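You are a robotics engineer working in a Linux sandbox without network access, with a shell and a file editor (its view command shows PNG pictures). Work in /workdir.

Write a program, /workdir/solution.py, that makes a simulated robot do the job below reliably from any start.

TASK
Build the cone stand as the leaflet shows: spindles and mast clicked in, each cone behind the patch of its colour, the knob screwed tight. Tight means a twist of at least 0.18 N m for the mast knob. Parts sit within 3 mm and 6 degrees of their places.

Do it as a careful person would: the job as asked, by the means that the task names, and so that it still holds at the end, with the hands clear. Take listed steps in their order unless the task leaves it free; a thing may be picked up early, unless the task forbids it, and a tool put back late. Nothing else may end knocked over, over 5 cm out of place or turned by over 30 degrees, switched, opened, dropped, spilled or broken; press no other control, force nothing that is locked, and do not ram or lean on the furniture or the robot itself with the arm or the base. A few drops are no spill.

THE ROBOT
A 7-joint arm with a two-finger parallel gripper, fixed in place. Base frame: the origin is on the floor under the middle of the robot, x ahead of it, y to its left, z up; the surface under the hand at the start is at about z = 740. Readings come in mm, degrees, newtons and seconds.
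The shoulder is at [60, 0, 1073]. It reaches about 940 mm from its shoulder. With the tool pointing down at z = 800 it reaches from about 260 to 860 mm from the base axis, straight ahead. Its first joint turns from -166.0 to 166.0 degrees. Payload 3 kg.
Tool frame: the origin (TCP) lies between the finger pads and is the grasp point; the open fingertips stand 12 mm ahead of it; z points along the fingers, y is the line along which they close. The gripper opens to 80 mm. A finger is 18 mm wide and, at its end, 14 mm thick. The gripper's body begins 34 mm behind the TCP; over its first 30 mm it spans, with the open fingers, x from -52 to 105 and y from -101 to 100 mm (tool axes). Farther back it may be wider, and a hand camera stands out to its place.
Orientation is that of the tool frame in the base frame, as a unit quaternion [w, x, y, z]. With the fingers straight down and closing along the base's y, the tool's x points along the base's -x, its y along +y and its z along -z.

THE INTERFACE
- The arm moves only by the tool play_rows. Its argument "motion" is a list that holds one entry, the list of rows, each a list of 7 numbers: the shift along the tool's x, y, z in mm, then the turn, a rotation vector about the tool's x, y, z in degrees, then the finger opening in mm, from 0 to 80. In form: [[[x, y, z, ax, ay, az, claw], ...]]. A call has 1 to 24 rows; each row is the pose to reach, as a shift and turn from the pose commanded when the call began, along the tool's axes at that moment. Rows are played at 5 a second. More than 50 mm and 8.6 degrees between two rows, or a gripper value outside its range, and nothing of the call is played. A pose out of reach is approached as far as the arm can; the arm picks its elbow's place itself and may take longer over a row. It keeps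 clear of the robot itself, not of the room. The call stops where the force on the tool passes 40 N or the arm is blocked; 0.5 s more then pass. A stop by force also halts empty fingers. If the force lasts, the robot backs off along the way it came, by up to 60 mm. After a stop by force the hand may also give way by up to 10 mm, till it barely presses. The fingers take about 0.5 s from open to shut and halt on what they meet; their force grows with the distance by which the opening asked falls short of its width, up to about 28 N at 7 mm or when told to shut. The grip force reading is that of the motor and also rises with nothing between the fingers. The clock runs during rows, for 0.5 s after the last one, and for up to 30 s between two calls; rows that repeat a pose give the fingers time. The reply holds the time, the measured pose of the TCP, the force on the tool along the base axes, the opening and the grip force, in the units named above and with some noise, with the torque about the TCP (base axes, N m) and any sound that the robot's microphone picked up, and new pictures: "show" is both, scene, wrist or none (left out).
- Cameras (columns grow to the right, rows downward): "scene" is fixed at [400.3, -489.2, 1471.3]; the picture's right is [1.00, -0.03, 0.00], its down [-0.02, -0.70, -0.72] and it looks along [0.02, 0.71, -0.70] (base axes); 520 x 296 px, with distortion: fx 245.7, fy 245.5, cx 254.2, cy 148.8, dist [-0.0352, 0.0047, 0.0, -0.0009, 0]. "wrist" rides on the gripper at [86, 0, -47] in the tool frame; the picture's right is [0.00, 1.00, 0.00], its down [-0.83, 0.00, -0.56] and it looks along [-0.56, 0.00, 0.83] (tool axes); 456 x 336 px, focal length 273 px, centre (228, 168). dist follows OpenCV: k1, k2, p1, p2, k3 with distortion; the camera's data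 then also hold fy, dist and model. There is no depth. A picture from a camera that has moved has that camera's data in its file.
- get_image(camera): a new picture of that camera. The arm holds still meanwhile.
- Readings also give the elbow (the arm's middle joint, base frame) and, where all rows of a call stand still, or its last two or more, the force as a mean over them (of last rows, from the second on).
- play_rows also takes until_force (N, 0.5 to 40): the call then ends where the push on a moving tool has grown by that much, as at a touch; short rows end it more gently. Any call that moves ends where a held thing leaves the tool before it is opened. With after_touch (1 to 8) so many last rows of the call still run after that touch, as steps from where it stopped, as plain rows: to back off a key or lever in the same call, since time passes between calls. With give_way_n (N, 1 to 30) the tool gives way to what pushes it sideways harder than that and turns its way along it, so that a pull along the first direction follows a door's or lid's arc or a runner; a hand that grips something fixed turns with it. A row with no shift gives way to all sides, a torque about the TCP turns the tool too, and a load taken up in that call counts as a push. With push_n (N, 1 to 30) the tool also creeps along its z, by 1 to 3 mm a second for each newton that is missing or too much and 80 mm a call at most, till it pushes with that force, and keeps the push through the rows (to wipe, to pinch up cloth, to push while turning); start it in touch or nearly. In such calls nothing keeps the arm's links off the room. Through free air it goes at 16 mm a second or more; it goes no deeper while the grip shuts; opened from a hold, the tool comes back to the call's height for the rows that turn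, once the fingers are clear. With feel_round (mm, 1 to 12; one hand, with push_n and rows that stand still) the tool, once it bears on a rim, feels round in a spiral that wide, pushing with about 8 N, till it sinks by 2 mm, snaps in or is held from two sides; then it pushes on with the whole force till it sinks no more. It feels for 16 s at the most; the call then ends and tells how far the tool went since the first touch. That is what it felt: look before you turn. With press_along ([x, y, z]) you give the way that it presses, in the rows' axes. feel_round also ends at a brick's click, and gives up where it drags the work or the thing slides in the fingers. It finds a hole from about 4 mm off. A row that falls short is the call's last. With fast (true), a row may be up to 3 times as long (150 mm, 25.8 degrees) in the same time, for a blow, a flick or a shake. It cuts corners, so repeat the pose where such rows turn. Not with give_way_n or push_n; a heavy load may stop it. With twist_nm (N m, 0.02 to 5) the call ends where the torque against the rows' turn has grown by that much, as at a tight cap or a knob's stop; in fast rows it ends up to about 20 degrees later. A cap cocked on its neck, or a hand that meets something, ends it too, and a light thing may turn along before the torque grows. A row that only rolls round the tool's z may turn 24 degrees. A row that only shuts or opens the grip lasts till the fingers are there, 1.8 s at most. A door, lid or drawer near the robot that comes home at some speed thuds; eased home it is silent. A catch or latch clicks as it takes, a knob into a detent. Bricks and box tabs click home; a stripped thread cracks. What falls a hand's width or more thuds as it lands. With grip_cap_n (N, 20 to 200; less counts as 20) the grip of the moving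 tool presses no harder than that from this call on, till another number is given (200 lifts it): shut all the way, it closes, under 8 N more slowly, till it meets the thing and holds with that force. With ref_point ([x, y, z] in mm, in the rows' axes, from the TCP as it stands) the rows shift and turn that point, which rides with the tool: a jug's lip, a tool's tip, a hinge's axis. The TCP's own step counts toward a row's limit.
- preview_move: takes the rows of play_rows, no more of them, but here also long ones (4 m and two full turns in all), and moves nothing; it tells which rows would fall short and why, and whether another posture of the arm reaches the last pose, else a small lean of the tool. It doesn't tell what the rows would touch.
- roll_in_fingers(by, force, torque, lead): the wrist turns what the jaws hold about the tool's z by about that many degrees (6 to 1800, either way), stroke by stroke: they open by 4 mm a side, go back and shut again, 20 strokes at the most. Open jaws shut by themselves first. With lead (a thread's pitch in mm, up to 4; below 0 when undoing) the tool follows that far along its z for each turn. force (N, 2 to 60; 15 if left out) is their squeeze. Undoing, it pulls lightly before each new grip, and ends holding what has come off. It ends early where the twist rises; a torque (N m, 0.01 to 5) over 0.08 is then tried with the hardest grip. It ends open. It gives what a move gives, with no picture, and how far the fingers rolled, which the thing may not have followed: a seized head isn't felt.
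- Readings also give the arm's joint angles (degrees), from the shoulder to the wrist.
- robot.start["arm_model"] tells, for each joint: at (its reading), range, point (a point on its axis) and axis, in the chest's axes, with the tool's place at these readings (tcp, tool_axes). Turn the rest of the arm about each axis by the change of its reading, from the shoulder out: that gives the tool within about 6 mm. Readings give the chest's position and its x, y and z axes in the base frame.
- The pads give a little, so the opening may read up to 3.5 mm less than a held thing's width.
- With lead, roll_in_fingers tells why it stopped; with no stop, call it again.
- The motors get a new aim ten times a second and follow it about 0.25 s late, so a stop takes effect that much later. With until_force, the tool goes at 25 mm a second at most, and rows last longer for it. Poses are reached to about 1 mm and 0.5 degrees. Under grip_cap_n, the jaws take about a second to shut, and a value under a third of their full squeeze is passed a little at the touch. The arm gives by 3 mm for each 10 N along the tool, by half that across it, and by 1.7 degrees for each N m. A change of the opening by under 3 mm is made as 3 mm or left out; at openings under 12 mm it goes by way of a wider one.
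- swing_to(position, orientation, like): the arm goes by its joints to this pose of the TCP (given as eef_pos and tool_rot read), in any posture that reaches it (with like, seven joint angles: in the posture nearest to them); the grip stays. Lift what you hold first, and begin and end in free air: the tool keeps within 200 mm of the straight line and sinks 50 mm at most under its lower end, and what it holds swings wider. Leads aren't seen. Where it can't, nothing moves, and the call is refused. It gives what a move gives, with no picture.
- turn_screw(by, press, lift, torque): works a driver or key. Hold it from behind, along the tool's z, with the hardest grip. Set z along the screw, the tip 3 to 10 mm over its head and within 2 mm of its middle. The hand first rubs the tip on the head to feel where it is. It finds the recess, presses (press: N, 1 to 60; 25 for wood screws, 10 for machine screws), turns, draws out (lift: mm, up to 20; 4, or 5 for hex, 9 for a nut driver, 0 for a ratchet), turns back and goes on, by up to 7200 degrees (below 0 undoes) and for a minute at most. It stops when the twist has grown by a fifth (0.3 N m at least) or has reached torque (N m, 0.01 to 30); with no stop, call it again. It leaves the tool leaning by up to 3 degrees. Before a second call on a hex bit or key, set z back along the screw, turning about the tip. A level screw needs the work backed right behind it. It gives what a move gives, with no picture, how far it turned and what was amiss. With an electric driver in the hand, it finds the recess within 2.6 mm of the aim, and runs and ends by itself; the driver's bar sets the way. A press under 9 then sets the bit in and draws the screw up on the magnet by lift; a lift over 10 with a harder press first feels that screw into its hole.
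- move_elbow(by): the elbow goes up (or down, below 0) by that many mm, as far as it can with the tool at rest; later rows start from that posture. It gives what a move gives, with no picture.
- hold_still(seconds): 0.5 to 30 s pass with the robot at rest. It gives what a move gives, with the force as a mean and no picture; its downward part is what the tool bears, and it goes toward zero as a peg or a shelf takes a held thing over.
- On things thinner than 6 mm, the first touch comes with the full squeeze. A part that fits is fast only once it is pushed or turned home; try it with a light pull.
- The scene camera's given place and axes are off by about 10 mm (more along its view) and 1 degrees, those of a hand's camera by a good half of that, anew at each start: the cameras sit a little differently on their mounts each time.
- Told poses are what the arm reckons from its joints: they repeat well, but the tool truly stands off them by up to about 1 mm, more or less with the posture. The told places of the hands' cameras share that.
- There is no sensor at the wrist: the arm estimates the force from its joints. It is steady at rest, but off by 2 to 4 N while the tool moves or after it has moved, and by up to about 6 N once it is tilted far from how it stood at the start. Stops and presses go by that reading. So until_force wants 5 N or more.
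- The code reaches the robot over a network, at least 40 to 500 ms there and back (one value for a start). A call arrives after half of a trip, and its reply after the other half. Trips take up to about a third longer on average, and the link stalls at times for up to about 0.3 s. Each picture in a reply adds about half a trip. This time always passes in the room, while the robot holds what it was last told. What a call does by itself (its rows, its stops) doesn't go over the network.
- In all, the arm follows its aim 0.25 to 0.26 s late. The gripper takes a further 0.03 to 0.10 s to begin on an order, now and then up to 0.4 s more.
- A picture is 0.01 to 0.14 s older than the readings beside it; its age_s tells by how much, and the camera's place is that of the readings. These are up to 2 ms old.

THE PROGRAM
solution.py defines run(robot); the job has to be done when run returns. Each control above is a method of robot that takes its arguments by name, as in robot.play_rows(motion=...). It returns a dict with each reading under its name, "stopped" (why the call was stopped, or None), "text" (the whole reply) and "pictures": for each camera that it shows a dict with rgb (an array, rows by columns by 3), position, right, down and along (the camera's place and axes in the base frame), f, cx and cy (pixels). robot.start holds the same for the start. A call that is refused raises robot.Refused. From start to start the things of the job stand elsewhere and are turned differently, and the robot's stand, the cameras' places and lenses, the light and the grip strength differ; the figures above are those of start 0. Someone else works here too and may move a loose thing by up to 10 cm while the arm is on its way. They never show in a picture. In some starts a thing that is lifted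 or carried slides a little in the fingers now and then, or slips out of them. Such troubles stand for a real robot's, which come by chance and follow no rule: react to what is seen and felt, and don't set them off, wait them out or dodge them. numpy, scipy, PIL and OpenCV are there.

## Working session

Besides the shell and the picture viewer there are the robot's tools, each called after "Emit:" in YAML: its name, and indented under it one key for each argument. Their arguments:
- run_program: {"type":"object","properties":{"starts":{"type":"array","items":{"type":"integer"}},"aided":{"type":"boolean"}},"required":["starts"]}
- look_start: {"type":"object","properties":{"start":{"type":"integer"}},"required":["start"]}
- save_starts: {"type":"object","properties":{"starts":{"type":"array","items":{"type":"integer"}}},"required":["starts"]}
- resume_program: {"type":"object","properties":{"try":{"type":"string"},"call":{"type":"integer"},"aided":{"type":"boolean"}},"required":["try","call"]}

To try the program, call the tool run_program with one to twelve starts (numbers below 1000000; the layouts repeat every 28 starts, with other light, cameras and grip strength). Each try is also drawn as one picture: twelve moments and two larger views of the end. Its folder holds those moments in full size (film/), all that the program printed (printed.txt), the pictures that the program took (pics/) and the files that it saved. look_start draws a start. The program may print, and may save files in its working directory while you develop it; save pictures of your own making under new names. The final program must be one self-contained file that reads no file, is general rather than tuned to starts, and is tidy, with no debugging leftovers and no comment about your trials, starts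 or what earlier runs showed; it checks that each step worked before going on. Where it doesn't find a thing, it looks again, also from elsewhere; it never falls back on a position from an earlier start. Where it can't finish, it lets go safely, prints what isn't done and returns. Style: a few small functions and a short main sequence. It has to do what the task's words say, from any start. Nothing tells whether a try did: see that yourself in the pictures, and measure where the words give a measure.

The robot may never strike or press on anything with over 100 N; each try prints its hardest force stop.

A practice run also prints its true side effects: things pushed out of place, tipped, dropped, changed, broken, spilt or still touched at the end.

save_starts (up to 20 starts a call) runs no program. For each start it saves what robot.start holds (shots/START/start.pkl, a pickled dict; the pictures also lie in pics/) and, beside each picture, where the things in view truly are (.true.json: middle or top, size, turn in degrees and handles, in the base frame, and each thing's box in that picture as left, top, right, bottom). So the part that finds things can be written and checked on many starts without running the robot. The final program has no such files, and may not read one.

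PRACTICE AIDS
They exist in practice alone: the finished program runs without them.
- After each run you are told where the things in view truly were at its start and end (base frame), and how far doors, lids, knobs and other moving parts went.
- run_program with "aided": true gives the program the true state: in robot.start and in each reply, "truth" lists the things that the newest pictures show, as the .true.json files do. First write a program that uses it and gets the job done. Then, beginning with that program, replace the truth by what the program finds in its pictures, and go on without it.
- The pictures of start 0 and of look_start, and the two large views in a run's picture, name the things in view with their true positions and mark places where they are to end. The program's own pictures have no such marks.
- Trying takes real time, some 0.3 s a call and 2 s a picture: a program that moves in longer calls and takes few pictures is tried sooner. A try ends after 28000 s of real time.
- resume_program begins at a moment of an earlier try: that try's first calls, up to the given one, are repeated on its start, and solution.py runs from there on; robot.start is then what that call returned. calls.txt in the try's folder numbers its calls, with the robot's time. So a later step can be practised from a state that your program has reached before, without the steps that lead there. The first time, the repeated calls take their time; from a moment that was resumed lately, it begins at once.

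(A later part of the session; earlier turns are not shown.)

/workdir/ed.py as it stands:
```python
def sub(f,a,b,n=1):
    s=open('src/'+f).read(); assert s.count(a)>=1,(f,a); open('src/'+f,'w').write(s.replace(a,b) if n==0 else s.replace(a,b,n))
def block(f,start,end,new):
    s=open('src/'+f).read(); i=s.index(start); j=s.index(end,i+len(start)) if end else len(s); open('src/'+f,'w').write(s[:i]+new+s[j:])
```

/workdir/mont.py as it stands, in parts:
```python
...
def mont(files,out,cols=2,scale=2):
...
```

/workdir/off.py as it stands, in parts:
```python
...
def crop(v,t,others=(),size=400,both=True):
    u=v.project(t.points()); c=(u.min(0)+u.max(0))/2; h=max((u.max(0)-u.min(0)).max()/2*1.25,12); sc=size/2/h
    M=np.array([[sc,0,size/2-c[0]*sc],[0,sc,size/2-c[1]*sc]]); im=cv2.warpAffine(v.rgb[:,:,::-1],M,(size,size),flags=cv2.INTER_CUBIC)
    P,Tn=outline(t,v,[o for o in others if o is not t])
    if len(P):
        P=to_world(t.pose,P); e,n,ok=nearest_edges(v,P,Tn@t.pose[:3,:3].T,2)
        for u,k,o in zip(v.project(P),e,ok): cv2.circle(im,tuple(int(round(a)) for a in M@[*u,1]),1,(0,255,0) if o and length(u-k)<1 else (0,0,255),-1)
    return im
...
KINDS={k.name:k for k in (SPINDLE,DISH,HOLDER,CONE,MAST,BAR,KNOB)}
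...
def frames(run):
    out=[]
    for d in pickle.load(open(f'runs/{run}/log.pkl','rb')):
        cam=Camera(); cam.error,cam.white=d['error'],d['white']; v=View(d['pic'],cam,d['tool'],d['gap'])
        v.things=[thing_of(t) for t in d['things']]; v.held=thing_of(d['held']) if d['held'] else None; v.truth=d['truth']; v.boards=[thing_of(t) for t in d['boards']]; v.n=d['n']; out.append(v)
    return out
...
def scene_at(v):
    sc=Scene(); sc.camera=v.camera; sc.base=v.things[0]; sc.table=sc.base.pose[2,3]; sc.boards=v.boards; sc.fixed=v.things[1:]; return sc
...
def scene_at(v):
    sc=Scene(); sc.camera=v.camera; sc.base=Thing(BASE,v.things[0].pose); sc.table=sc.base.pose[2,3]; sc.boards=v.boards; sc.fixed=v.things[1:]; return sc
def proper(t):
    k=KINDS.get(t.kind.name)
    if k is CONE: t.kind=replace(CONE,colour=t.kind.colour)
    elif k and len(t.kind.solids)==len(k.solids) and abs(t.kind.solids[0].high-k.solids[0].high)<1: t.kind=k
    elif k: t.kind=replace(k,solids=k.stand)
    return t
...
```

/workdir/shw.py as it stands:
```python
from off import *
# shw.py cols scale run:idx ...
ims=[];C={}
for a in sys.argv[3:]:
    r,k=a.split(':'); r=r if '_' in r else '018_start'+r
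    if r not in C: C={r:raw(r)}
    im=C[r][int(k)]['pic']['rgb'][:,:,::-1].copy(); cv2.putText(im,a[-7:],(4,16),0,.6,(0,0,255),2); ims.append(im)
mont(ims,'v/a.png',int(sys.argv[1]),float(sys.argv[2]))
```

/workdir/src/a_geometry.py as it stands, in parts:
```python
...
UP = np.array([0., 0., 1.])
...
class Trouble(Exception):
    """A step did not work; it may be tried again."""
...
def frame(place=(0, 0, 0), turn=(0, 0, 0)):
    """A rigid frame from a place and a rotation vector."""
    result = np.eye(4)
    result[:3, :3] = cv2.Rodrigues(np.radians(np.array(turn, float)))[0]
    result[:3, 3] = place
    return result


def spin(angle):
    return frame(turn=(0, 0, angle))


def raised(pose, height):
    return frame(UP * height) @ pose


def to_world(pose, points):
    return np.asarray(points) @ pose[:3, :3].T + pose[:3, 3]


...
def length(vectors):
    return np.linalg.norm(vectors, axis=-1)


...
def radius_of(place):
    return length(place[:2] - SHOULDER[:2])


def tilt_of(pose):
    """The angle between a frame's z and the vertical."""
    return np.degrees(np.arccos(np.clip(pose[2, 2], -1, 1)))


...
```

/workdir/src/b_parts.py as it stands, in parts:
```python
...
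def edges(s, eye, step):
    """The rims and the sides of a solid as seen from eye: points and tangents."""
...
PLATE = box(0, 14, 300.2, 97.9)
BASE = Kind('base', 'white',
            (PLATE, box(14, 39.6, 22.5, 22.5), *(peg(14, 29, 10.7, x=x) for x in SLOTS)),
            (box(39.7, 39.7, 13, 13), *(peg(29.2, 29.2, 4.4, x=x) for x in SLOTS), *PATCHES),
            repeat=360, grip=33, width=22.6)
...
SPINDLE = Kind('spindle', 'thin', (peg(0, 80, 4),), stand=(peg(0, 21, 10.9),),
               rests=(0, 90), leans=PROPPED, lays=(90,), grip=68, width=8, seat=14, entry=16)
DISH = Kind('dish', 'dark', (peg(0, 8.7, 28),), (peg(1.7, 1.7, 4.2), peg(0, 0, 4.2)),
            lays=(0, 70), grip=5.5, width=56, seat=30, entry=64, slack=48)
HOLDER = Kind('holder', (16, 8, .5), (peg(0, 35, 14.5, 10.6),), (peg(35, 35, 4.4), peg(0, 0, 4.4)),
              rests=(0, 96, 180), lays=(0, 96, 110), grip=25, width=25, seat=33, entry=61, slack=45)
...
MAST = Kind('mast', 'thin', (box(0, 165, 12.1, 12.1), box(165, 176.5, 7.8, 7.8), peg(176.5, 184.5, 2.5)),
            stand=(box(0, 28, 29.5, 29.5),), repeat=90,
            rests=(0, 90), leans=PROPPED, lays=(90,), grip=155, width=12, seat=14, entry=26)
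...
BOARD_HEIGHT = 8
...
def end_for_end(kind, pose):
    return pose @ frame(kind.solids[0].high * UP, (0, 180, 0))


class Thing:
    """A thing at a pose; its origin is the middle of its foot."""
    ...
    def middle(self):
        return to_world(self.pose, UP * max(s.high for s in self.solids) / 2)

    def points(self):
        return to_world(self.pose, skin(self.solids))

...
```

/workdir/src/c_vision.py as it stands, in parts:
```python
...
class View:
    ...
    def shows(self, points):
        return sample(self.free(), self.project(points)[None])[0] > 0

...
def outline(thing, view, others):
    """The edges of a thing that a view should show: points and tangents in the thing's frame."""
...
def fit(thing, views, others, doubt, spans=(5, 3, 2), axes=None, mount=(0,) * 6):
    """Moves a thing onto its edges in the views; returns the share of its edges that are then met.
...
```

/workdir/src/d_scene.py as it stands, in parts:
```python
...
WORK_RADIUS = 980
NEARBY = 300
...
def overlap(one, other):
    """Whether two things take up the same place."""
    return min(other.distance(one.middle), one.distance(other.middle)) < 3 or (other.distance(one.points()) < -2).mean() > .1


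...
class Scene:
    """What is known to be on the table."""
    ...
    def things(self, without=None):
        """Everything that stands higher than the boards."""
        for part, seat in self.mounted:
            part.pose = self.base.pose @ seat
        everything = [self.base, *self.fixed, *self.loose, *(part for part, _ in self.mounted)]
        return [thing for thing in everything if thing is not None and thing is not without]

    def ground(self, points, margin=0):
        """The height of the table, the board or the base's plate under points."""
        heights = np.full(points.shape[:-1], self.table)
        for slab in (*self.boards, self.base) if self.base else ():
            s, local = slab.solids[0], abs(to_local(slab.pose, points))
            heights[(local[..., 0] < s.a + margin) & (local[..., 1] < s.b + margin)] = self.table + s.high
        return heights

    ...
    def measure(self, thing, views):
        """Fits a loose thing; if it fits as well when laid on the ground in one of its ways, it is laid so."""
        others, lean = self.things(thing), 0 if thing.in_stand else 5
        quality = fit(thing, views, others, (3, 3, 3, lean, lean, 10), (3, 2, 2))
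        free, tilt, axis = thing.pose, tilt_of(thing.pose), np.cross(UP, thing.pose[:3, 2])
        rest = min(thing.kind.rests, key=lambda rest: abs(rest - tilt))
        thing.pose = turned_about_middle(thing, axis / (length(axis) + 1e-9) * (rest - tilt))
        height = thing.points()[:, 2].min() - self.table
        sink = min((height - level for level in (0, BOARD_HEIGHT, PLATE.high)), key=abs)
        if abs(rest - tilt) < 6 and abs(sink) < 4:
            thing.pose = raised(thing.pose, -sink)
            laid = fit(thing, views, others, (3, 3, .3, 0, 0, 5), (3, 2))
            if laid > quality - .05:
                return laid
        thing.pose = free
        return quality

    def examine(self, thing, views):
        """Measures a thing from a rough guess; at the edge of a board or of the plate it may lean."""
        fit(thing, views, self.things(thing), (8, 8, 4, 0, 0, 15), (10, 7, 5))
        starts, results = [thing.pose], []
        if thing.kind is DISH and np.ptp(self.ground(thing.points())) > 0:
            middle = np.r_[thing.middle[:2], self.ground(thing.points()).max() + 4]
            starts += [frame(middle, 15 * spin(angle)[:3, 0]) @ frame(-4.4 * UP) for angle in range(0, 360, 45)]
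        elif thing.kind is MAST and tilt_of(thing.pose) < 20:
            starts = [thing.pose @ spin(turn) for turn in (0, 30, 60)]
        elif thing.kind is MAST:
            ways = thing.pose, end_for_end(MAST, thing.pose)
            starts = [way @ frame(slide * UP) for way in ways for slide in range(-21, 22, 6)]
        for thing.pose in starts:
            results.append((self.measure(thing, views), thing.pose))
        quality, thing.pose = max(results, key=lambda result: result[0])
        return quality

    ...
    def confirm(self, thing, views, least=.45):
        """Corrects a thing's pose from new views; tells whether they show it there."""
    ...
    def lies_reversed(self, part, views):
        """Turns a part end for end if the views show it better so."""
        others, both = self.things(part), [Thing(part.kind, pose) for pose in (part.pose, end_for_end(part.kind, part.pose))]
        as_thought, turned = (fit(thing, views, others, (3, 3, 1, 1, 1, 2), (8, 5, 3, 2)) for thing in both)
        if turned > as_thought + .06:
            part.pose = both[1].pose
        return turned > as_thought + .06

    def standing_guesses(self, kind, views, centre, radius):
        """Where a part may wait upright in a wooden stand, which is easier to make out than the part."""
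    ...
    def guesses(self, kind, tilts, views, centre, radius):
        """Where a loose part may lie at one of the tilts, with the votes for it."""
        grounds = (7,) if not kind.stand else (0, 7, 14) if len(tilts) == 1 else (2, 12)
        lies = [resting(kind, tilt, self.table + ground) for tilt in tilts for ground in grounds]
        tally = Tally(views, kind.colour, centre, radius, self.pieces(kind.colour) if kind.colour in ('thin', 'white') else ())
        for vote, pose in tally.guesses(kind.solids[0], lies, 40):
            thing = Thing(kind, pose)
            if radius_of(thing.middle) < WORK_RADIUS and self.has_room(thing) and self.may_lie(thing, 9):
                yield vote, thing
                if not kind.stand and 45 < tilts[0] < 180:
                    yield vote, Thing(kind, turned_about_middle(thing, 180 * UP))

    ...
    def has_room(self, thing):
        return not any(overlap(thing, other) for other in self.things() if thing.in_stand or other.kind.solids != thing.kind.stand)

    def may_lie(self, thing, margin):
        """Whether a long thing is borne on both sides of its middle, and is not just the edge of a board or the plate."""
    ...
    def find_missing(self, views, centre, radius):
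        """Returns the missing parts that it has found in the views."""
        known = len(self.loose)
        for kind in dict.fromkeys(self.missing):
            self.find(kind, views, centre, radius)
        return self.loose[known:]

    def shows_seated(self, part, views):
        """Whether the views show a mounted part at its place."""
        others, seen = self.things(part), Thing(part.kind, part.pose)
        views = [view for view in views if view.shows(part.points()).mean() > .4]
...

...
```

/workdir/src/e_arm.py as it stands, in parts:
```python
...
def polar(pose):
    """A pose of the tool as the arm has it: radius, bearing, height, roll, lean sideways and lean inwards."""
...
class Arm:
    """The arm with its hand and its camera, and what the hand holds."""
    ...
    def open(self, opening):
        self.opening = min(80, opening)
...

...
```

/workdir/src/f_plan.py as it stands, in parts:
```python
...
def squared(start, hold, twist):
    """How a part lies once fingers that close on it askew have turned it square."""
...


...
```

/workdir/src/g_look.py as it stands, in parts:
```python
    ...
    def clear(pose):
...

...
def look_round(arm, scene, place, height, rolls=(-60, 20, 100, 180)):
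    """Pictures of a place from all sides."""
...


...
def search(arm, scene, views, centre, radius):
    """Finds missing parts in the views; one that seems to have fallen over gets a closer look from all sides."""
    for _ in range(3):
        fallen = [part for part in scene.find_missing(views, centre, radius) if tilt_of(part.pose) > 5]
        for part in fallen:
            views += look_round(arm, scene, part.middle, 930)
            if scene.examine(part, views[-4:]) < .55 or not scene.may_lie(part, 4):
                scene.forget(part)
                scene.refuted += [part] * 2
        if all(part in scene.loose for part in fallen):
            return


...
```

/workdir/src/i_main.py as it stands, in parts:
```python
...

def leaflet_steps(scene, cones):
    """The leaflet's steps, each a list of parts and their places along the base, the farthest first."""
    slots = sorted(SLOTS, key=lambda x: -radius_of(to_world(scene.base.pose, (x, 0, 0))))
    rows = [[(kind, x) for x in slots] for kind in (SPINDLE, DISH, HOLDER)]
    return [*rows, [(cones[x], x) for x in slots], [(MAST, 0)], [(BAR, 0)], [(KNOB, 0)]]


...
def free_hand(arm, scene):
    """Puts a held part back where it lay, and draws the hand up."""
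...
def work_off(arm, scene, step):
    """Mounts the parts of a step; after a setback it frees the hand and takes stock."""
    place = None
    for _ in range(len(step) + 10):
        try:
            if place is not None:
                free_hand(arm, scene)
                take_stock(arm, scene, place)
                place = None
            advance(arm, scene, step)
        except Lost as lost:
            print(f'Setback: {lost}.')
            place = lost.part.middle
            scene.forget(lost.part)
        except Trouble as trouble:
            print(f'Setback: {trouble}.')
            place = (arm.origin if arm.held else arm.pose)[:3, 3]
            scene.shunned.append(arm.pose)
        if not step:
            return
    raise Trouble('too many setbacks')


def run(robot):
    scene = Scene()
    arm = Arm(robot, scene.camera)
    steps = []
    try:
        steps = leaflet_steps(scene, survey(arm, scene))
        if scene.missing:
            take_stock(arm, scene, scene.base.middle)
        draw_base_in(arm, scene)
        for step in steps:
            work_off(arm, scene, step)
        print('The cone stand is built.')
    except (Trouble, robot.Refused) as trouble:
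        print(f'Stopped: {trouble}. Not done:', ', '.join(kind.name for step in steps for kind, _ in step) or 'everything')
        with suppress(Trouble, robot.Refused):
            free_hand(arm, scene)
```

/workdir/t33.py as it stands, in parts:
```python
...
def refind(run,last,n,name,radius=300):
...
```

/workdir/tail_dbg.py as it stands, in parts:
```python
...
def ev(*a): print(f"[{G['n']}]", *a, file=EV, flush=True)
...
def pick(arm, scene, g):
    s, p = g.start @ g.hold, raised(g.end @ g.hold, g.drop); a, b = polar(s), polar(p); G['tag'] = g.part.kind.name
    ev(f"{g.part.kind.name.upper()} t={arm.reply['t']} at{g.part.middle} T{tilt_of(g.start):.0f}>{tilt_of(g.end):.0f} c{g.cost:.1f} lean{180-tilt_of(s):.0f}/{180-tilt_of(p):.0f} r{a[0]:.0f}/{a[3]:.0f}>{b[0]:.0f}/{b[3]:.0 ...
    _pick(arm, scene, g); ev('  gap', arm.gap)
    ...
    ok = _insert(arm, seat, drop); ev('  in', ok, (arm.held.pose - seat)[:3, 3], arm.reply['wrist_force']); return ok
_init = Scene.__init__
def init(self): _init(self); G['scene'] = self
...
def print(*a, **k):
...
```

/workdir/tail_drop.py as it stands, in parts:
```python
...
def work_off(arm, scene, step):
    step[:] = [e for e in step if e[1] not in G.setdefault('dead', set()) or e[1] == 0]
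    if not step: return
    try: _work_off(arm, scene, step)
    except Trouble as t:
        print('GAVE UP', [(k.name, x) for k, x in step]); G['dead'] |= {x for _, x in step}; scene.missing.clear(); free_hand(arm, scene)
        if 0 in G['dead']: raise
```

View /workdir/v/a.png

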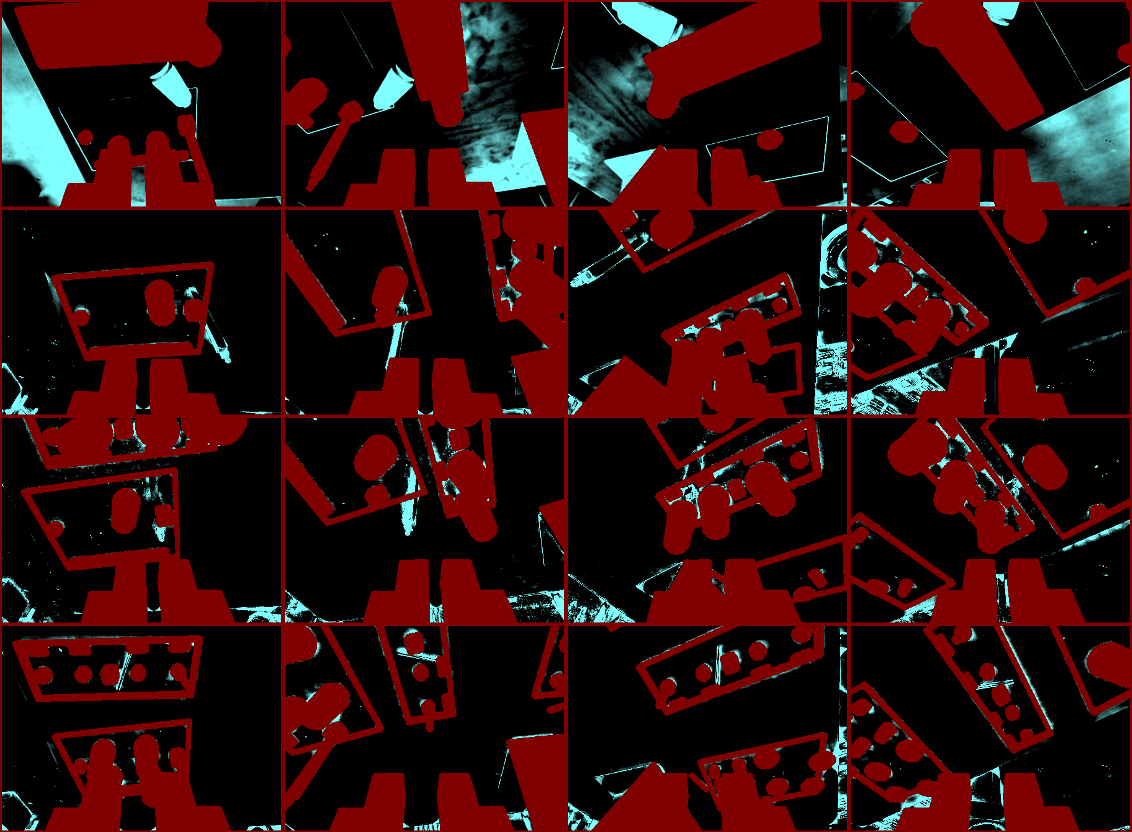

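```bash
cd /workdir && export OMP_NUM_THREADS=1 && python3 - <<'E'
from ed import *
sub('d_scene.py','''            thing = Thing(kind, pose)
            if radius_of(thing.middle) < WORK_RADIUS and''','''            thing = Thing(kind, pose)
            if kind.stand and len(tilts) == 1:
                thing.pose = raised(pose, np.median(self.ground(thing.points())) - thing.points()[:, 2].min())
            if radius_of(thing.middle) < WORK_RADIUS and''')
sub('d_scene.py','''        for thing.pose in starts:
''','''        elif tilt_of(thing.pose) > 20:
            fit(thing, views, self.things(thing), (5, 5, 5, 8, 8, 8), (10, 7, 5))
            starts.append(thing.pose)
        for thing.pose in starts:
''')
E
python3 t34.py | grep -v "v0.2[0-7]"; cat > t35.py <<'E'
from t33 import *
sc,V,found,c=refind('12',32,4,'spindle')
print([(t.kind.name,t.middle) for t in sc.things() if length(t.middle[:2]-(575,193))<90])
mont([crop(v,found[0],sc.things(),300) for v in V],'v/a.png',4,1)
E
python3 t35.py
```

```text
018_start15 127 white [] 0s ['([742.0, 171.0, 823.0], 0)', '([799.0, 86.0, 767.0], 87)', '([818.0, -126.0, 798.0], 0)', '([883.0, -51.0, 798.0], 0)']
  v0.63 [813.72  85.93 770.86] (True, True) q0.35 [812.    85.14 762.34] 102 True True
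018_start4 117 mast [] 0s ['([887.0, 226.0, 840.0], 0)']
  v0.29 [897.35 229.2  846.79] (True, True) q0.39 [896.25 231.02 846.78] 0 True True
  v0.28 [873.35 221.2  832.79] (True, True) q0.34 [876.46 219.54 832.81] 0 True True
018_start10 113 mast [] 0s []
  v0.34 [788.72 130.55 847.02] (True, True) q0.39 [789.14 129.81 847.03] 0 True True
018_start15 42 spindle [] 0s ['([587.0, 426.0, 744.0], 90)', '([668.0, 111.0, 758.0], 90)']
  v0.54 [668.34 104.38 752.24] (False, True) q0.60 [666.87 111.38 753.24] 90 False False
  v0.38 [694.76 396.64 759.24] (True, False) q0.43 [691.94 403.   762.09] 92 False True
  v0.32 [421.19  38.85 759.24] (True, False) q0.35 [414.62  37.82 759.24] 90 False True
  v0.31 [412.76  68.64 745.24] (True, True) q0.39 [409.31  70.33 745.21] 90 True True
  v0.30 [691.4   48.59 745.24] (True, False) q0.83 [688.08  57.84 750.02] 90 False False
  v0.30 [673.28  32.71 745.24] (True, False) q0.33 [668.08  35.84 734.27] 102 False True
018_start12 32 spindle [] 20s ['([460.0, 481.0, 788.0], 0)', '([572.0, 257.0, 794.0], 0)']
[('base', array([574.  , 138.12, 760.98])), ('spindle', array([572.86, 256.12, 795.18])), ('spindle', array([573.54, 186.12, 795.18]))]Traceback (most recent call last):
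  File "/workdir/t35.py", line 4, in <module>
    mont([crop(v,found[0],sc.things(),300) for v in V],'v/a.png',4,1)
                 ~~~~~^^^
IndexError: list index out of range
```

View /workdir/v/a.png

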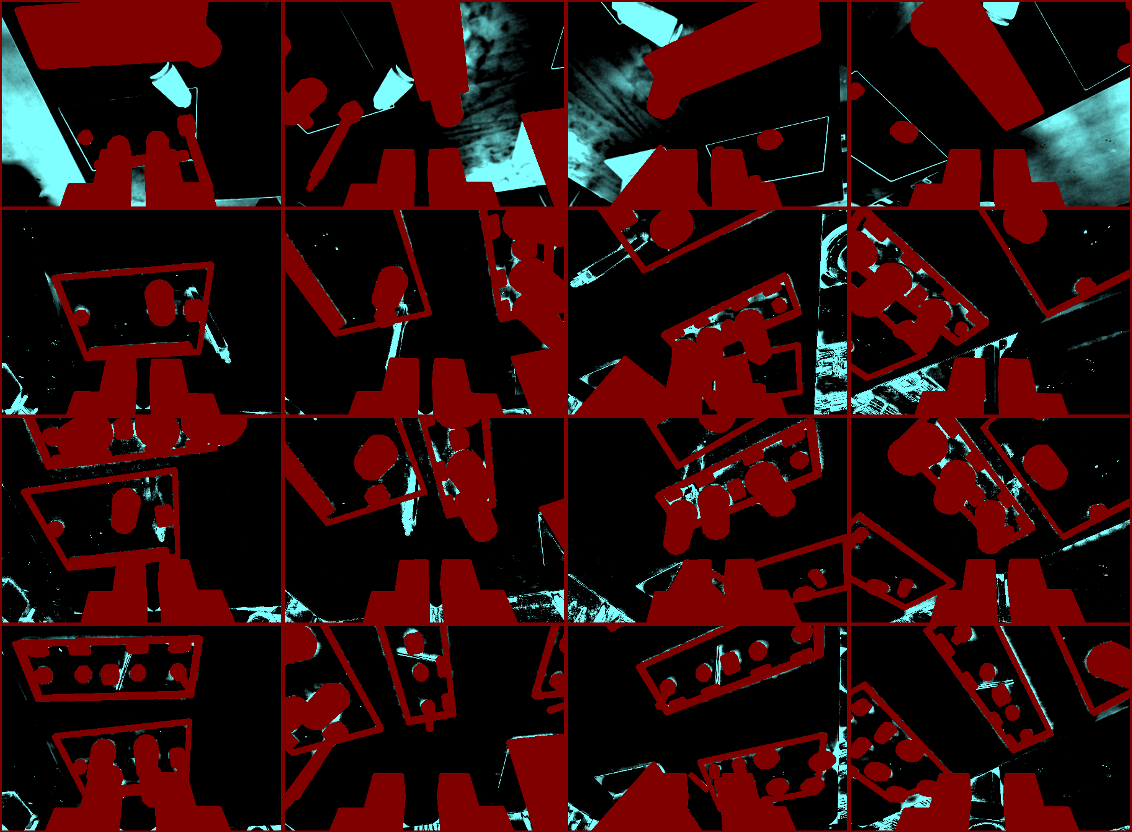

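```bash
cd /workdir && export OMP_NUM_THREADS=1 && python3 t33.py | cut -c1-130; python3 shw.py 2 1.2 12:29 12:30 12:31 12:32; grep -A12 "FORCED DROP" runs/018_start12/ev.txt | head -5 | cut -c1-200; grep -B8 "FORCED DROP" runs/018_start12/ev.txt | head -9 | cut -c1-160
```

```text
018_start12 32 spindle [] 20s ['([460.0, 481.0, 788.0], 0)', '([572.0, 257.0, 794.0], 0)']
018_start15 42 spindle [(array([667.4 , 110.76, 759.19]), 90, np.float64(0.67))] 3s ['([587.0, 426.0, 744.0], 90)', '([668.0, 111.
018_start15 127 white [] 1s ['([742.0, 171.0, 823.0], 0)', '([799.0, 86.0, 767.0], 87)', '([818.0, -126.0, 798.0], 0)', '([883.0, 
018_start4 117 mast [] 25s ['([887.0, 226.0, 840.0], 0)']
018_start10 113 mast [] 23s []
[116]   FORCED DROP [576.6 157.9 920.7]
[117] ## Setback: the spindle is not where it was.
[128]   confirm base #32 q0.88 [-0.1 -0.2 -0. ] [ 0.   0.  -0.1] true[-0.9  1.1 -1. ] T0
[128]   find spindle #32 [] MISSING [([572.0, 257.0, 794.0], 0), ([460.0, 481.0, 788.0], 0)]
[165]   find spindle #44 [] MISSING [([572.0, 257.0, 794.0], 0), ([460.0, 481.0, 788.0], 0)]
[95]   confirm base #26 q0.86 [-0.3  0.  -0. ] [ 0.  0. -0.] true[-1.   0.9 -1. ] T0
[100]   in True [0.1 0.2 1.1] [-0.6, -1.1, 4.5]
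[101]     None snap [573.3, 186.5, 823.0] F [-4.9, -1.1, 14.9] gap 7.7
[102]   push 16 {} [-0.1  0.4 -1.1] F after [-1.8, -0.9, 7.5] clicked True
[105]   shows_seated spindle #27 q0.70 [-0.   0.4  0.1] [-0.3  0.3 -0. ] true[-1.5 70.5 -1.3] T0
[105] SPINDLE t=200.8 at[497.4 436.2 789.2] T0>0 c0.0 lean0/0 r618/40>522/51 s532/436 d0 q3=-19.5
[108]   confirm spindle #28 q0.78 [-0.1  0.2  0. ] [ 0.  0. -0.] true[-37.2  44.7  -1.2] T0
[114]   gap 7.7
[116]   FORCED DROP [576.6 157.9 920.7]
```

View /workdir/v/a.png

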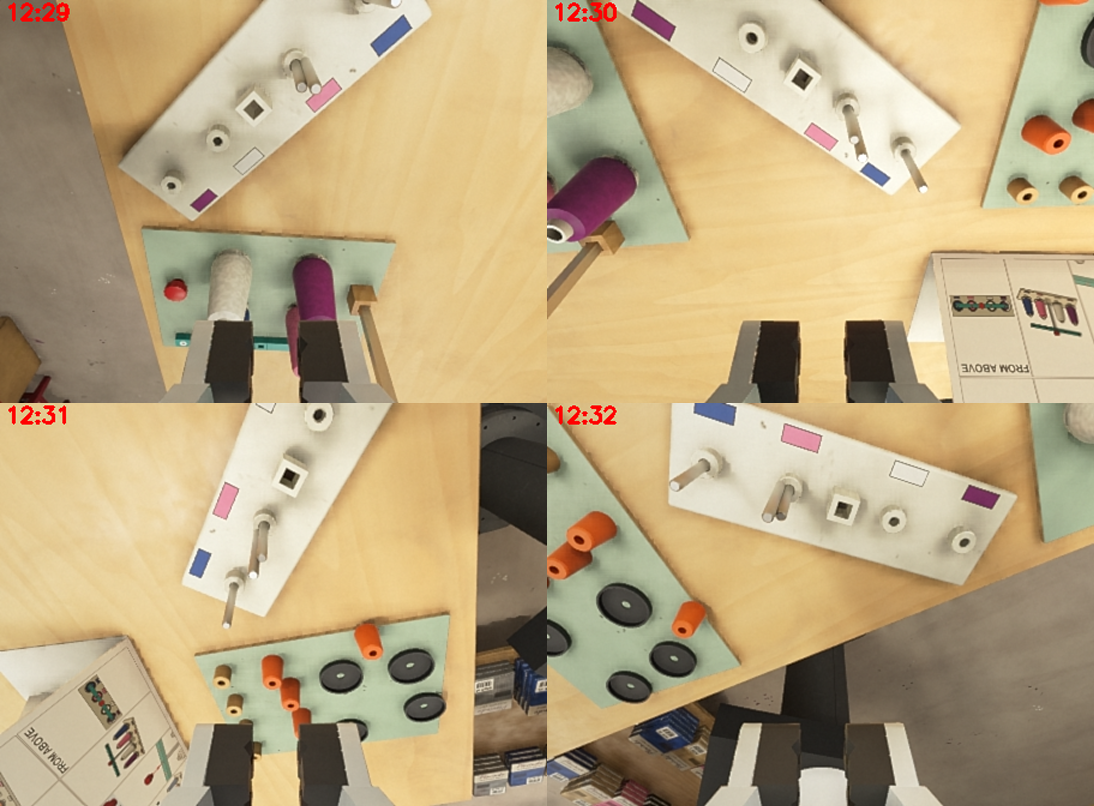

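```bash
cd /workdir && export OMP_NUM_THREADS=1 && python3 - <<'E'
from ed import *
sub('d_scene.py','(5, 5, 5, 8, 8, 8), (10, 7, 5))','(12, 12, 5, 8, 8, 10), (thing.kind.width // 2, 10, 7, 5))')
E
cat > t35.py <<'E'
from t33 import *
ims=[]
sc,V,found,c=refind('15',127,4,'white')
Scene.find_missing=lambda *a:[]
for a,p in ((('4',117,4,'mast'),(887,226,748)),(('10',113,4,'mast'),(785,128,748))):
    sc,V,_,c=refind(*a)
    for vote,t in islice(sc.guesses(MAST,[0],V,c,300),3):
        m=t.middle; q=sc.examine(t,V); print(f'  v{vote:.2f}',m,f'q{q:.2f}',t.middle)
    t=Thing(MAST,frame(p)); q=sc.examine(t,V); print('  from truth',round(q,2),t.middle,tilt_of(t.pose),[len(outline(t,v,sc.things())[0]) for v in V])
    ims+=[crop(v,t,sc.things(),300) for v in V]
mont(ims,'v/a.png',4,1)
E
python3 t35.py | cut -c1-150
```

```text
018_start15 127 white [] 2s ['([742.0, 171.0, 823.0], 0)', '([799.0, 86.0, 767.0], 87)', '([818.0, -126.0, 798.0], 0)', '([883.0, -51.0, 798.0], 0)']
018_start4 117 mast [] 0s ['([887.0, 226.0, 840.0], 0)']
  v0.29 [897.35 229.2  840.79] q0.42 [892.02 230.13 846.84]
  v0.28 [873.35 221.2  840.79] q0.33 [873.89 220.1  840.81]
  v0.26 [471.35 281.2  832.79] q0.23 [471.43 283.51 828.35]
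  from truth 0.9 [886.46 228.37 840.74] 0.0 [161, 104, 180, 0]
018_start10 113 mast [] 0s []
  v0.34 [788.72 130.55 841.02] q0.40 [788.66 129.6  841.06]
  v0.22 [744.72 114.55 833.02] q0.32 [745.3 115.  833.1]
  v0.21 [ 678.72 -101.45  841.02] q0.27 [ 678.76 -101.73  839.45]
  from truth 0.47 [782.54 127.07 841.09] 0.0 [180, 188, 201, 203]
```

View /workdir/v/a.png

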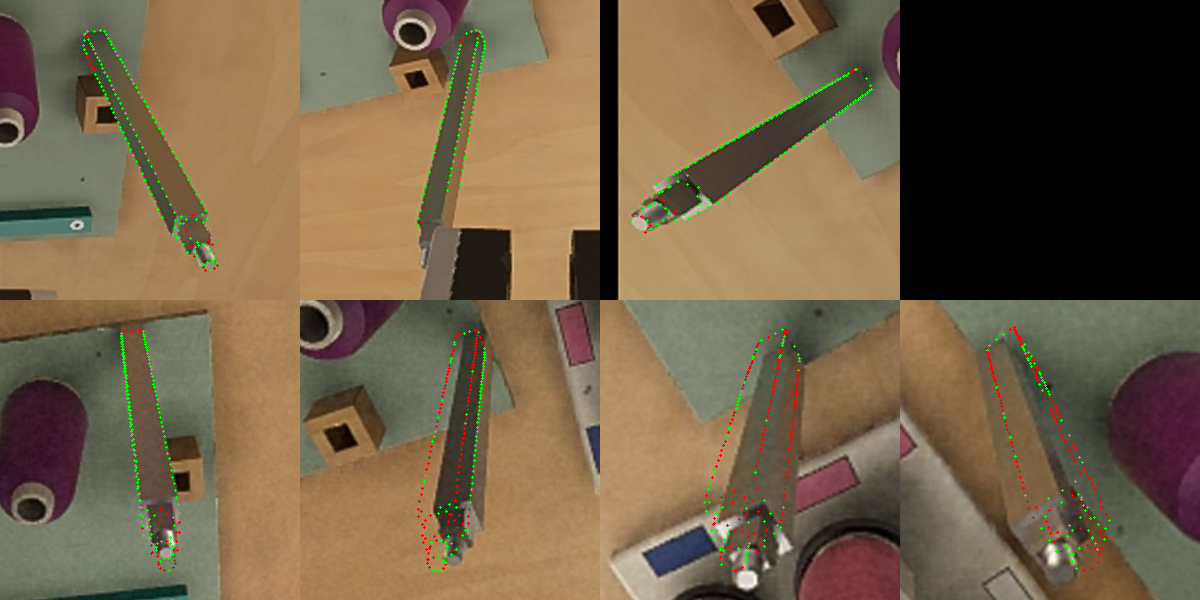

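```bash
cd /workdir && export OMP_NUM_THREADS=1 && python3 - <<'E'
from ed import *
block('d_scene.py','    def find(self','    def find_missing','''    def polish(self, thing, views, quality):
        """Examines a thing again from all round its pose, as the fit may have caught the wrong edges."""
        best, stride = (quality, thing.pose), 2 + thing.kind.width / 4
        for angle in range(0, 16 * 135, 135):
            if best[0] < .7:
                thing.pose = frame(stride * spin(angle)[:3, 0]) @ best[1]
                best = max(best, (self.examine(thing, views), thing.pose), key=lambda result: result[0])
        quality, thing.pose = best
        return quality

    def candidates(self, kind, views, centre, radius):
        """Examines the likeliest guesses till there are enough good ones; returns them as quality, vote and thing."""
        tried, count = [], self.missing.count(kind)
        ways = [[tilt] for tilt in kind.rests] + [kind.leans] * bool(kind.leans and radius <= NEARBY)
        searches = [islice(self.guesses(kind, tilts, views, centre, radius), 2 * count + 8) for tilts in ways]
        for guesses in [self.standing_guesses(kind, views, centre, radius)] * bool(kind.stand) + searches:
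            for vote, thing in guesses if sum(entry[0] > .65 for entry in tried) < count else ():
                quality = self.examine(thing, views) - self.distrust(thing)
                if self.may_lie(thing, 4):
                    tried.append((quality, vote, thing))
        tried.sort(key=lambda entry: -entry[0] - entry[1] / 2)
        if sum(entry[0] > .6 for entry in tried) < count:
            tried[:count + 3] = [(self.polish(thing, views, quality) - self.distrust(thing), vote, thing)
                                 for quality, vote, thing in tried[:count + 3]]
        return sorted(tried, key=lambda entry: -entry[0] - entry[1] / 2)

    def distrust(self, thing):
        return .1 * sum(overlap(thing, other) for other in self.refuted)

    def find(self, kind, views, centre, radius):
        """Takes up the missing parts of a kind that the views show."""
        for quality, _, thing in self.candidates(kind, views, centre, radius):
            if kind in self.missing and quality > .5 and self.has_room(thing) and self.may_lie(thing, 4):
                self.missing.remove(kind)
                self.loose.append(thing)

''')
E
python3 t33.py | cut -c1-130
```

```text
018_start12 32 spindle [] 22s ['([460.0, 481.0, 788.0], 0)', '([572.0, 257.0, 794.0], 0)']
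018_start15 42 spindle [(array([667.35, 110.84, 759.19]), 90, np.float64(0.68))] 3s ['([587.0, 426.0, 744.0], 90)', '([668.0, 111.
018_start15 127 white [(array([798.3 ,  86.24, 767.16]), 85, np.float64(0.62))] 10s ['([742.0, 171.0, 823.0], 0)', '([799.0, 86.0,
018_start4 117 mast [(array([886.46, 228.37, 840.74]), 0, np.float64(0.9))] 55s ['([887.0, 226.0, 840.0], 0)']
018_start10 113 mast [(array([477.03,  49.65, 832.46]), 1, np.float64(0.56))] 37s []
```

```bash
cd /workdir && export OMP_NUM_THREADS=1 && cat > t35.py <<'E'
from t33 import *
Scene.find_missing=lambda *a:[]
sc,V,_,c=refind('10',113,4,'mast'); R=[]
for dx,dy in product(range(-9,10,3),repeat=2):
    t=Thing(MAST,frame((785+dx,128+dy,748.8))); R.append((sc.examine(t,V),dx,dy,t))
R.sort(key=lambda r:-r[0])
for r in R[:8]: print(round(r[0],2),r[1:3],r[3].middle,round(tilt_of(r[3].pose),1))
print([(round(q,2),round(v,2),t.middle) for q,v,t in sc.candidates(MAST,V,c,300)[:6]])
ph=Thing(MAST,frame((477,49.65,740.2)))
mont([crop(v,R[0][3],sc.things(),250) for v in V]+[crop(v,ph,sc.things(),250) for v in V],'v/a.png',4,1)
E
python3 t35.py | cut -c1-500
```

```text
018_start10 113 mast [] 0s []
0.86 (-3, 6) [778.8  130.37 841.1 ] 0.0
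0.86 (-3, 0) [778.81 130.37 841.07] 0.0
0.86 (-9, 0) [778.79 130.37 841.09] 0.0
0.86 (-3, 3) [778.8  130.37 841.09] 0.0
0.86 (0, 6) [778.82 130.38 841.07] 0.0
0.86 (-6, 3) [778.79 130.37 841.1 ] 0.0
0.86 (-9, 3) [778.8  130.37 841.09] 0.0
0.85 (-9, -3) [778.8  130.37 841.09] 0.0
[(np.float64(0.55), np.float64(0.21), array([477.03,  49.65, 832.46])), (np.float64(0.52), np.float64(0.24), array([566.7 , -90.43, 736.4 ])), (np.float64(0.42), np.float64(0.34), array([793.3 , 131.95, 841.07])), (np.float64(0.32), 0.5, array([855.96,  86.8 , 841.  ])), (np.float64(0.32), np.float64(0.22), array([745.3, 115. , 833.1])), (np.float64(0.27), np.float64(0.21), array([ 678.76, -101.73,  839.45]))]
```

View /workdir/v/a.png

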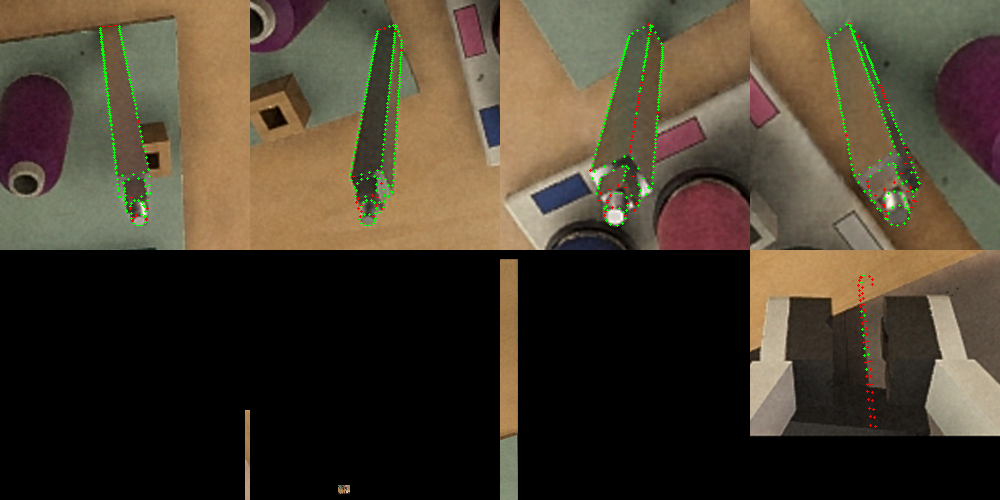

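```bash
cd /workdir && export OMP_NUM_THREADS=1 && python3 - <<'E'
from ed import *
block('d_scene.py','    def polish(self','    def candidates','''    def polish(self, thing, views, quality):
        """Examines a thing again from a spiral of places round it, as the fit may have caught the wrong edges."""
        results, stride = [(quality, thing.pose)], 2 + thing.kind.width / 10
        while len(results) < 20 and results[-1][0] < .7:
            thing.pose = frame(stride * np.sqrt(len(results)) * spin(137.5 * len(results))[:3, 0]) @ results[0][1]
            results.append((self.examine(thing, views), thing.pose))
        quality, thing.pose = max(results, key=lambda result: result[0])
        return quality

''')
sub('d_scene.py','''            if radius_of(thing.middle) < WORK_RADIUS and self.has_room(thing) and self.may_lie(thing, 9):
''','''            seen = sum(view.shows(thing.points()[::7]).mean() > .3 for view in views) > 1
            if seen and radius_of(thing.middle) < WORK_RADIUS and self.has_room(thing) and self.may_lie(thing, 9):
''')
sub('g_look.py','''    """Finds missing parts in the views; one that seems to have fallen over gets a closer look from all sides."""''','''    """Finds missing parts in the views; one that seems to have fallen gets a closer look from all sides."""''')
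sub('g_look.py','''        fallen = [part for part in scene.find_missing(views, centre, radius) if tilt_of(part.pose) > 5]
''','''        fallen = [part for part in scene.find_missing(views, centre, radius)
                  if tilt_of(part.pose) > 5 or part.kind.stand and not part.in_stand]
''')
sub('g_look.py','look_round(arm, scene, part.middle, 930)','look_round(arm, scene, part.middle, part.points()[:, 2].max() + 160)')
E
python3 t33.py | cut -c1-130; python3 t24.py 017_start7 017_start14 017_start8 018_start3 018_start10 018_start13 017_start20 017_start16
```

```text
018_start12 32 spindle [] 26s ['([460.0, 481.0, 788.0], 0)', '([572.0, 257.0, 794.0], 0)']
018_start15 42 spindle [(array([667.35, 110.84, 759.19]), 90, np.float64(0.68))] 3s ['([587.0, 426.0, 744.0], 90)', '([668.0, 111.
018_start15 127 white [(array([798.31,  86.29, 767.02]), 85, np.float64(0.6))] 13s ['([742.0, 171.0, 823.0], 0)', '([799.0, 86.0, 
018_start4 117 mast [(array([886.45, 228.39, 846.78]), 0, np.float64(0.77))] 64s ['([887.0, 226.0, 840.0], 0)']
018_start10 113 mast [(array([778.81, 130.36, 841.09]), 0, np.float64(0.86))] 47s []
017_start7 19 missing [] max diff 0.1 15 s
017_start14 19 missing [] max diff 0.1 19 s
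017_start8 19 missing [] max diff 0.1 16 s
018_start3 19 missing [] max diff 0.0 16 s
018_start10 19 missing [] max diff 0.0 14 s
018_start13 19 missing [] max diff 0.0 14 s
017_start20 19 missing [] max diff 0.0 16 s
017_start16 19 missing [] max diff 0.1 16 s
```

```bash
cd /workdir && export OMP_NUM_THREADS=1 && python3 - <<'E'
from ed import *
sub('d_scene.py','''        height = thing.points()[:, 2].min() - self.table
        sink = min((height - level for level in (0, BOARD_HEIGHT, PLATE.high)), key=abs)
''','''        levels = self.table, self.table + BOARD_HEIGHT, self.ground(thing.points()).max()
        sink = min((thing.points()[:, 2].min() - level for level in levels), key=abs)
''')
E
cat > t36.py <<'E'
from off import *
import re
for run in sorted(glob.glob('runs/01[78]_*')):
    run=run[5:]; idx=[(int(m[2]),m[1]) for m in re.finditer(r'confirm (dish|mast) #(\d+) q0\.[4-9]',open(f'runs/{run}/ev.txt').read())]
    F=frames(run); o=[]
    for k,name in idx:
        v=F[k]
        if v.held: continue
        sc=scene_at(v); T=[proper(t) for t in v.things[1:]]; sc.fixed=T
        C=[t for t in T if t.kind is KINDS[name]]
        if not C: continue
        p=min(C,key=lambda t:length(t.middle-to_world(v.tool,UP*45)))
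        if length(p.middle-to_world(v.tool,UP*45))>95 or name=='mast' and tilt_of(p.pose)<20: continue
        q=[fit(Thing(p.kind,pose),[v],sc.things(p),(3,3,1,1,1,2),(8,5,3,2)) for pose in (p.pose,end_for_end(p.kind,p.pose))]
        o.append(f'{name[0]}{q[0]:.2f}/{q[1]:.2f}'+('!#%d'%k if q[1]>q[0]+.06 else ''))
    print(run[2:],*o)
E
python3 t36.py
```

```text
7_start1 d0.85/0.70 d0.85/0.73 d0.77/0.72 d0.78/0.72
7_start14 d0.91/0.78 d0.86/0.79 d0.83/0.72 d0.87/0.76
7_start16 d0.87/0.75 d0.88/0.75 d0.87/0.70 d0.85/0.76
7_start2 d0.82/0.74 d0.91/0.78 d0.90/0.75 d0.81/0.78
7_start20 d0.70/0.56 d0.74/0.66 d0.74/0.60 d0.59/0.53
7_start7
7_start8 d0.75/0.65 d0.86/0.78 d0.75/0.65 d0.65/0.54
7_start9 d0.80/0.75 d0.84/0.72 d0.85/0.78 d0.83/0.74
8_start0 d0.73/0.63 d0.82/0.71 d0.76/0.65 d0.81/0.70 d0.79/0.65
8_start10 d0.84/0.72 d0.77/0.65 d0.84/0.75
8_start11 d0.80/0.72 d0.79/0.69 d0.82/0.68 d0.74/0.66 m0.89/0.89 m0.30/0.42!#164 m0.89/0.89
8_start12
8_start13 d0.83/0.75 d0.76/0.66 d0.85/0.74 d0.82/0.77
8_start15 d0.89/0.76 d0.86/0.70 d0.90/0.81
8_start3 d0.86/0.77 d0.88/0.76 d0.86/0.73 d0.83/0.72 d0.87/0.73 m0.92/0.74 m0.75/0.75
8_start4 d0.88/0.79 d0.88/0.75 d0.89/0.76
8_start5 d0.83/0.80 d0.77/0.68 d0.86/0.77 d0.75/0.69 d0.60/0.72!#52
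8_start6 d0.85/0.71 d0.85/0.68 d0.88/0.74 d0.86/0.75
```

```bash
cd /workdir && export OMP_NUM_THREADS=1 && python3 - <<'E'
from ed import *
sub('d_scene.py','''        if turned > as_thought + .06:
            part.pose = both[1].pose
        return turned > as_thought + .06
''','''        if turned < max(as_thought + .03, .5):
            return False
        part.pose = both[1].pose
        return True
''')
sub('i_main.py','''def run(robot):''','''def inspect(arm, scene):
    """Draws the hand clear, and looks at the finished stand from all sides."""
    views = look_round(arm, scene, scene.base.middle, 1060)
    scene.confirm(scene.base, views)
    for part, _ in scene.mounted:
        if part.kind not in (SPINDLE, DISH, HOLDER) and not scene.shows_seated(part, views):
            raise Trouble(f'a {part.kind.name} does not show at its place')


def run(robot):''')
sub('i_main.py','''        print('The cone stand is built.')''','''        inspect(arm, scene)
        print('The cone stand is built.')''')
sub('i_main.py','''    for _ in range(len(step) + 10):''','''    for _ in range(len(step) + RETRIES):''')
sub('i_main.py','''def leaflet_steps(''','''RETRIES = 12  # how many setbacks and detours a step may take


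def leaflet_steps(''')
sub('i_main.py','''    steps = []
''','''    steps = [[(BASE, 0)]]
''')
sub('i_main.py',"""', '.join(kind.name for step in steps for kind, _ in step) or 'everything')""","""', '.join(kind.name for step in steps for kind, _ in step) or 'the last check')""")
sub('i_main.py','''    steps = [[(BASE, 0)]]
''','''    steps = [[(replace(BASE, name='everything'), 0)]]
''')
s=open('tail_drop.py').read()
s=s.replace("scene.missing.clear(); free_hand(arm, scene)\n","scene.missing.clear()\n        with suppress(Trouble): free_hand(arm, scene)\n")
open('tail_drop.py','w').write(s)
s=open('tail_dbg.py').read()
s=s.replace("s, p = g.start @ g.hold,","s, p = squared(g.start, g.hold, g.twist) @ g.hold,").replace("d{g.drop:.0f} q3=","d{g.drop:.0f} tw{g.twist} q3=")
s=s.replace("_init = Scene.__init__","""_push_aside = push_aside
def push_aside(arm, scene, a, b):
    ev('PUSH ASIDE ##', a[:3, 3], b[:3, 3], polar(a)); _push_aside(arm, scene, a, b)
_elbow = Arm.mind_elbow
def mind_elbow(self):
    q = self.reply['joint angles']; _elbow(self)
    if q != self.reply['joint angles']: ev('  elbow', q, self.reply['joint angles'])
Arm.mind_elbow = mind_elbow
_init = Scene.__init__""")
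open('tail_dbg.py','w').write(s)
E
./build.sh tail_dbg.py; cat mock.py | head -70
```

```text
1675 solution.py
from off import *
import off
class R:
    class Refused(Exception): pass
    def __init__(s,sc):
        s.T=hand_pose((450,200,1000),0); s.gap=80; s.sc=sc; s.n=0; s.t=0; s.start=s.rep(); s.hold=None
    def rep(s,**k):
        q=np.roll(Rotation.from_matrix(s.T[:3,:3]).as_quat(),1)
        return dict(dict(eef_pos=s.T[:3,3].round(1),tool_rot=q.round(3),finger_gap=s.gap,stopped=None,wrist_force=[0,0,0],t=s.t,pictures={'wrist':dict(rgb=np.zeros((336,456,3),np.uint8),position=to_world(s.T,(86,0,-48)),right=s.T[:3,1],down=s.T[:3,:3]@[-.827,0,-.562],along=s.T[:3,:3]@[-.562,0,.827],f=273,cx=228,cy=168)},**{'joint angles':[0]*7}),**k)
    def play_rows(s,motion,**k):
        rows=motion[0]; assert 1<=len(rows)<=24; s.n+=1; prev=s.T; T0=s.T
        for r in rows:
            T=T0@frame(r[:3],r[3:6]); d=row(prev,T); assert length(d[:3])<=50 and length(d[3:])<=8.6,d; prev=T
            if stretch(T)>718: print('stretch',stretch(T))
        s.T=T; s.t+=len(rows)*.2+.7; g=rows[-1][6]
        if g==0 and s.gap>0 and s.hold is None:
            near=[p for p in s.sc.loose if p.distance(s.T[None,:3,3])[0]<8]; s.hold=near[0].kind.width if near else 0
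        if g>0: s.hold=None
        s.gap=g if g else s.hold
        return s.rep(heard='snap') if k.get('push_n',0)>=20 else s.rep()
    def roll_in_fingers(s,**k): s.gap=37; s.hold=None; return s.rep(stopped='torque')
for n in sys.argv[1:]:
    sc=scene_of(n); off.fit=lambda *a,**k:.9; off.take_stock=lambda *a:0; off.Scene=lambda:sc
    def survey(arm,scene):
        sweep(arm,scene); look_round(arm,scene,scene.base.middle,1025); return sc.cones
    off.survey=survey; r=R(sc); t0=time.time(); run(r); print(n,r.n,'calls',round(r.t),'s sim',round(time.time()-t0),'s cpu')
```

```bash
cd /workdir && export OMP_NUM_THREADS=1 && python3 mock.py 14 2>&1 | tail -8; python3 mock.py 22 2>&1 | tail -4; cp -r src src_v3b
```

```text
The cone stand is built.
14 457 calls 932 s sim 68 s cpu
The cone stand is built.
22 462 calls 950 s sim 65 s cpu
```

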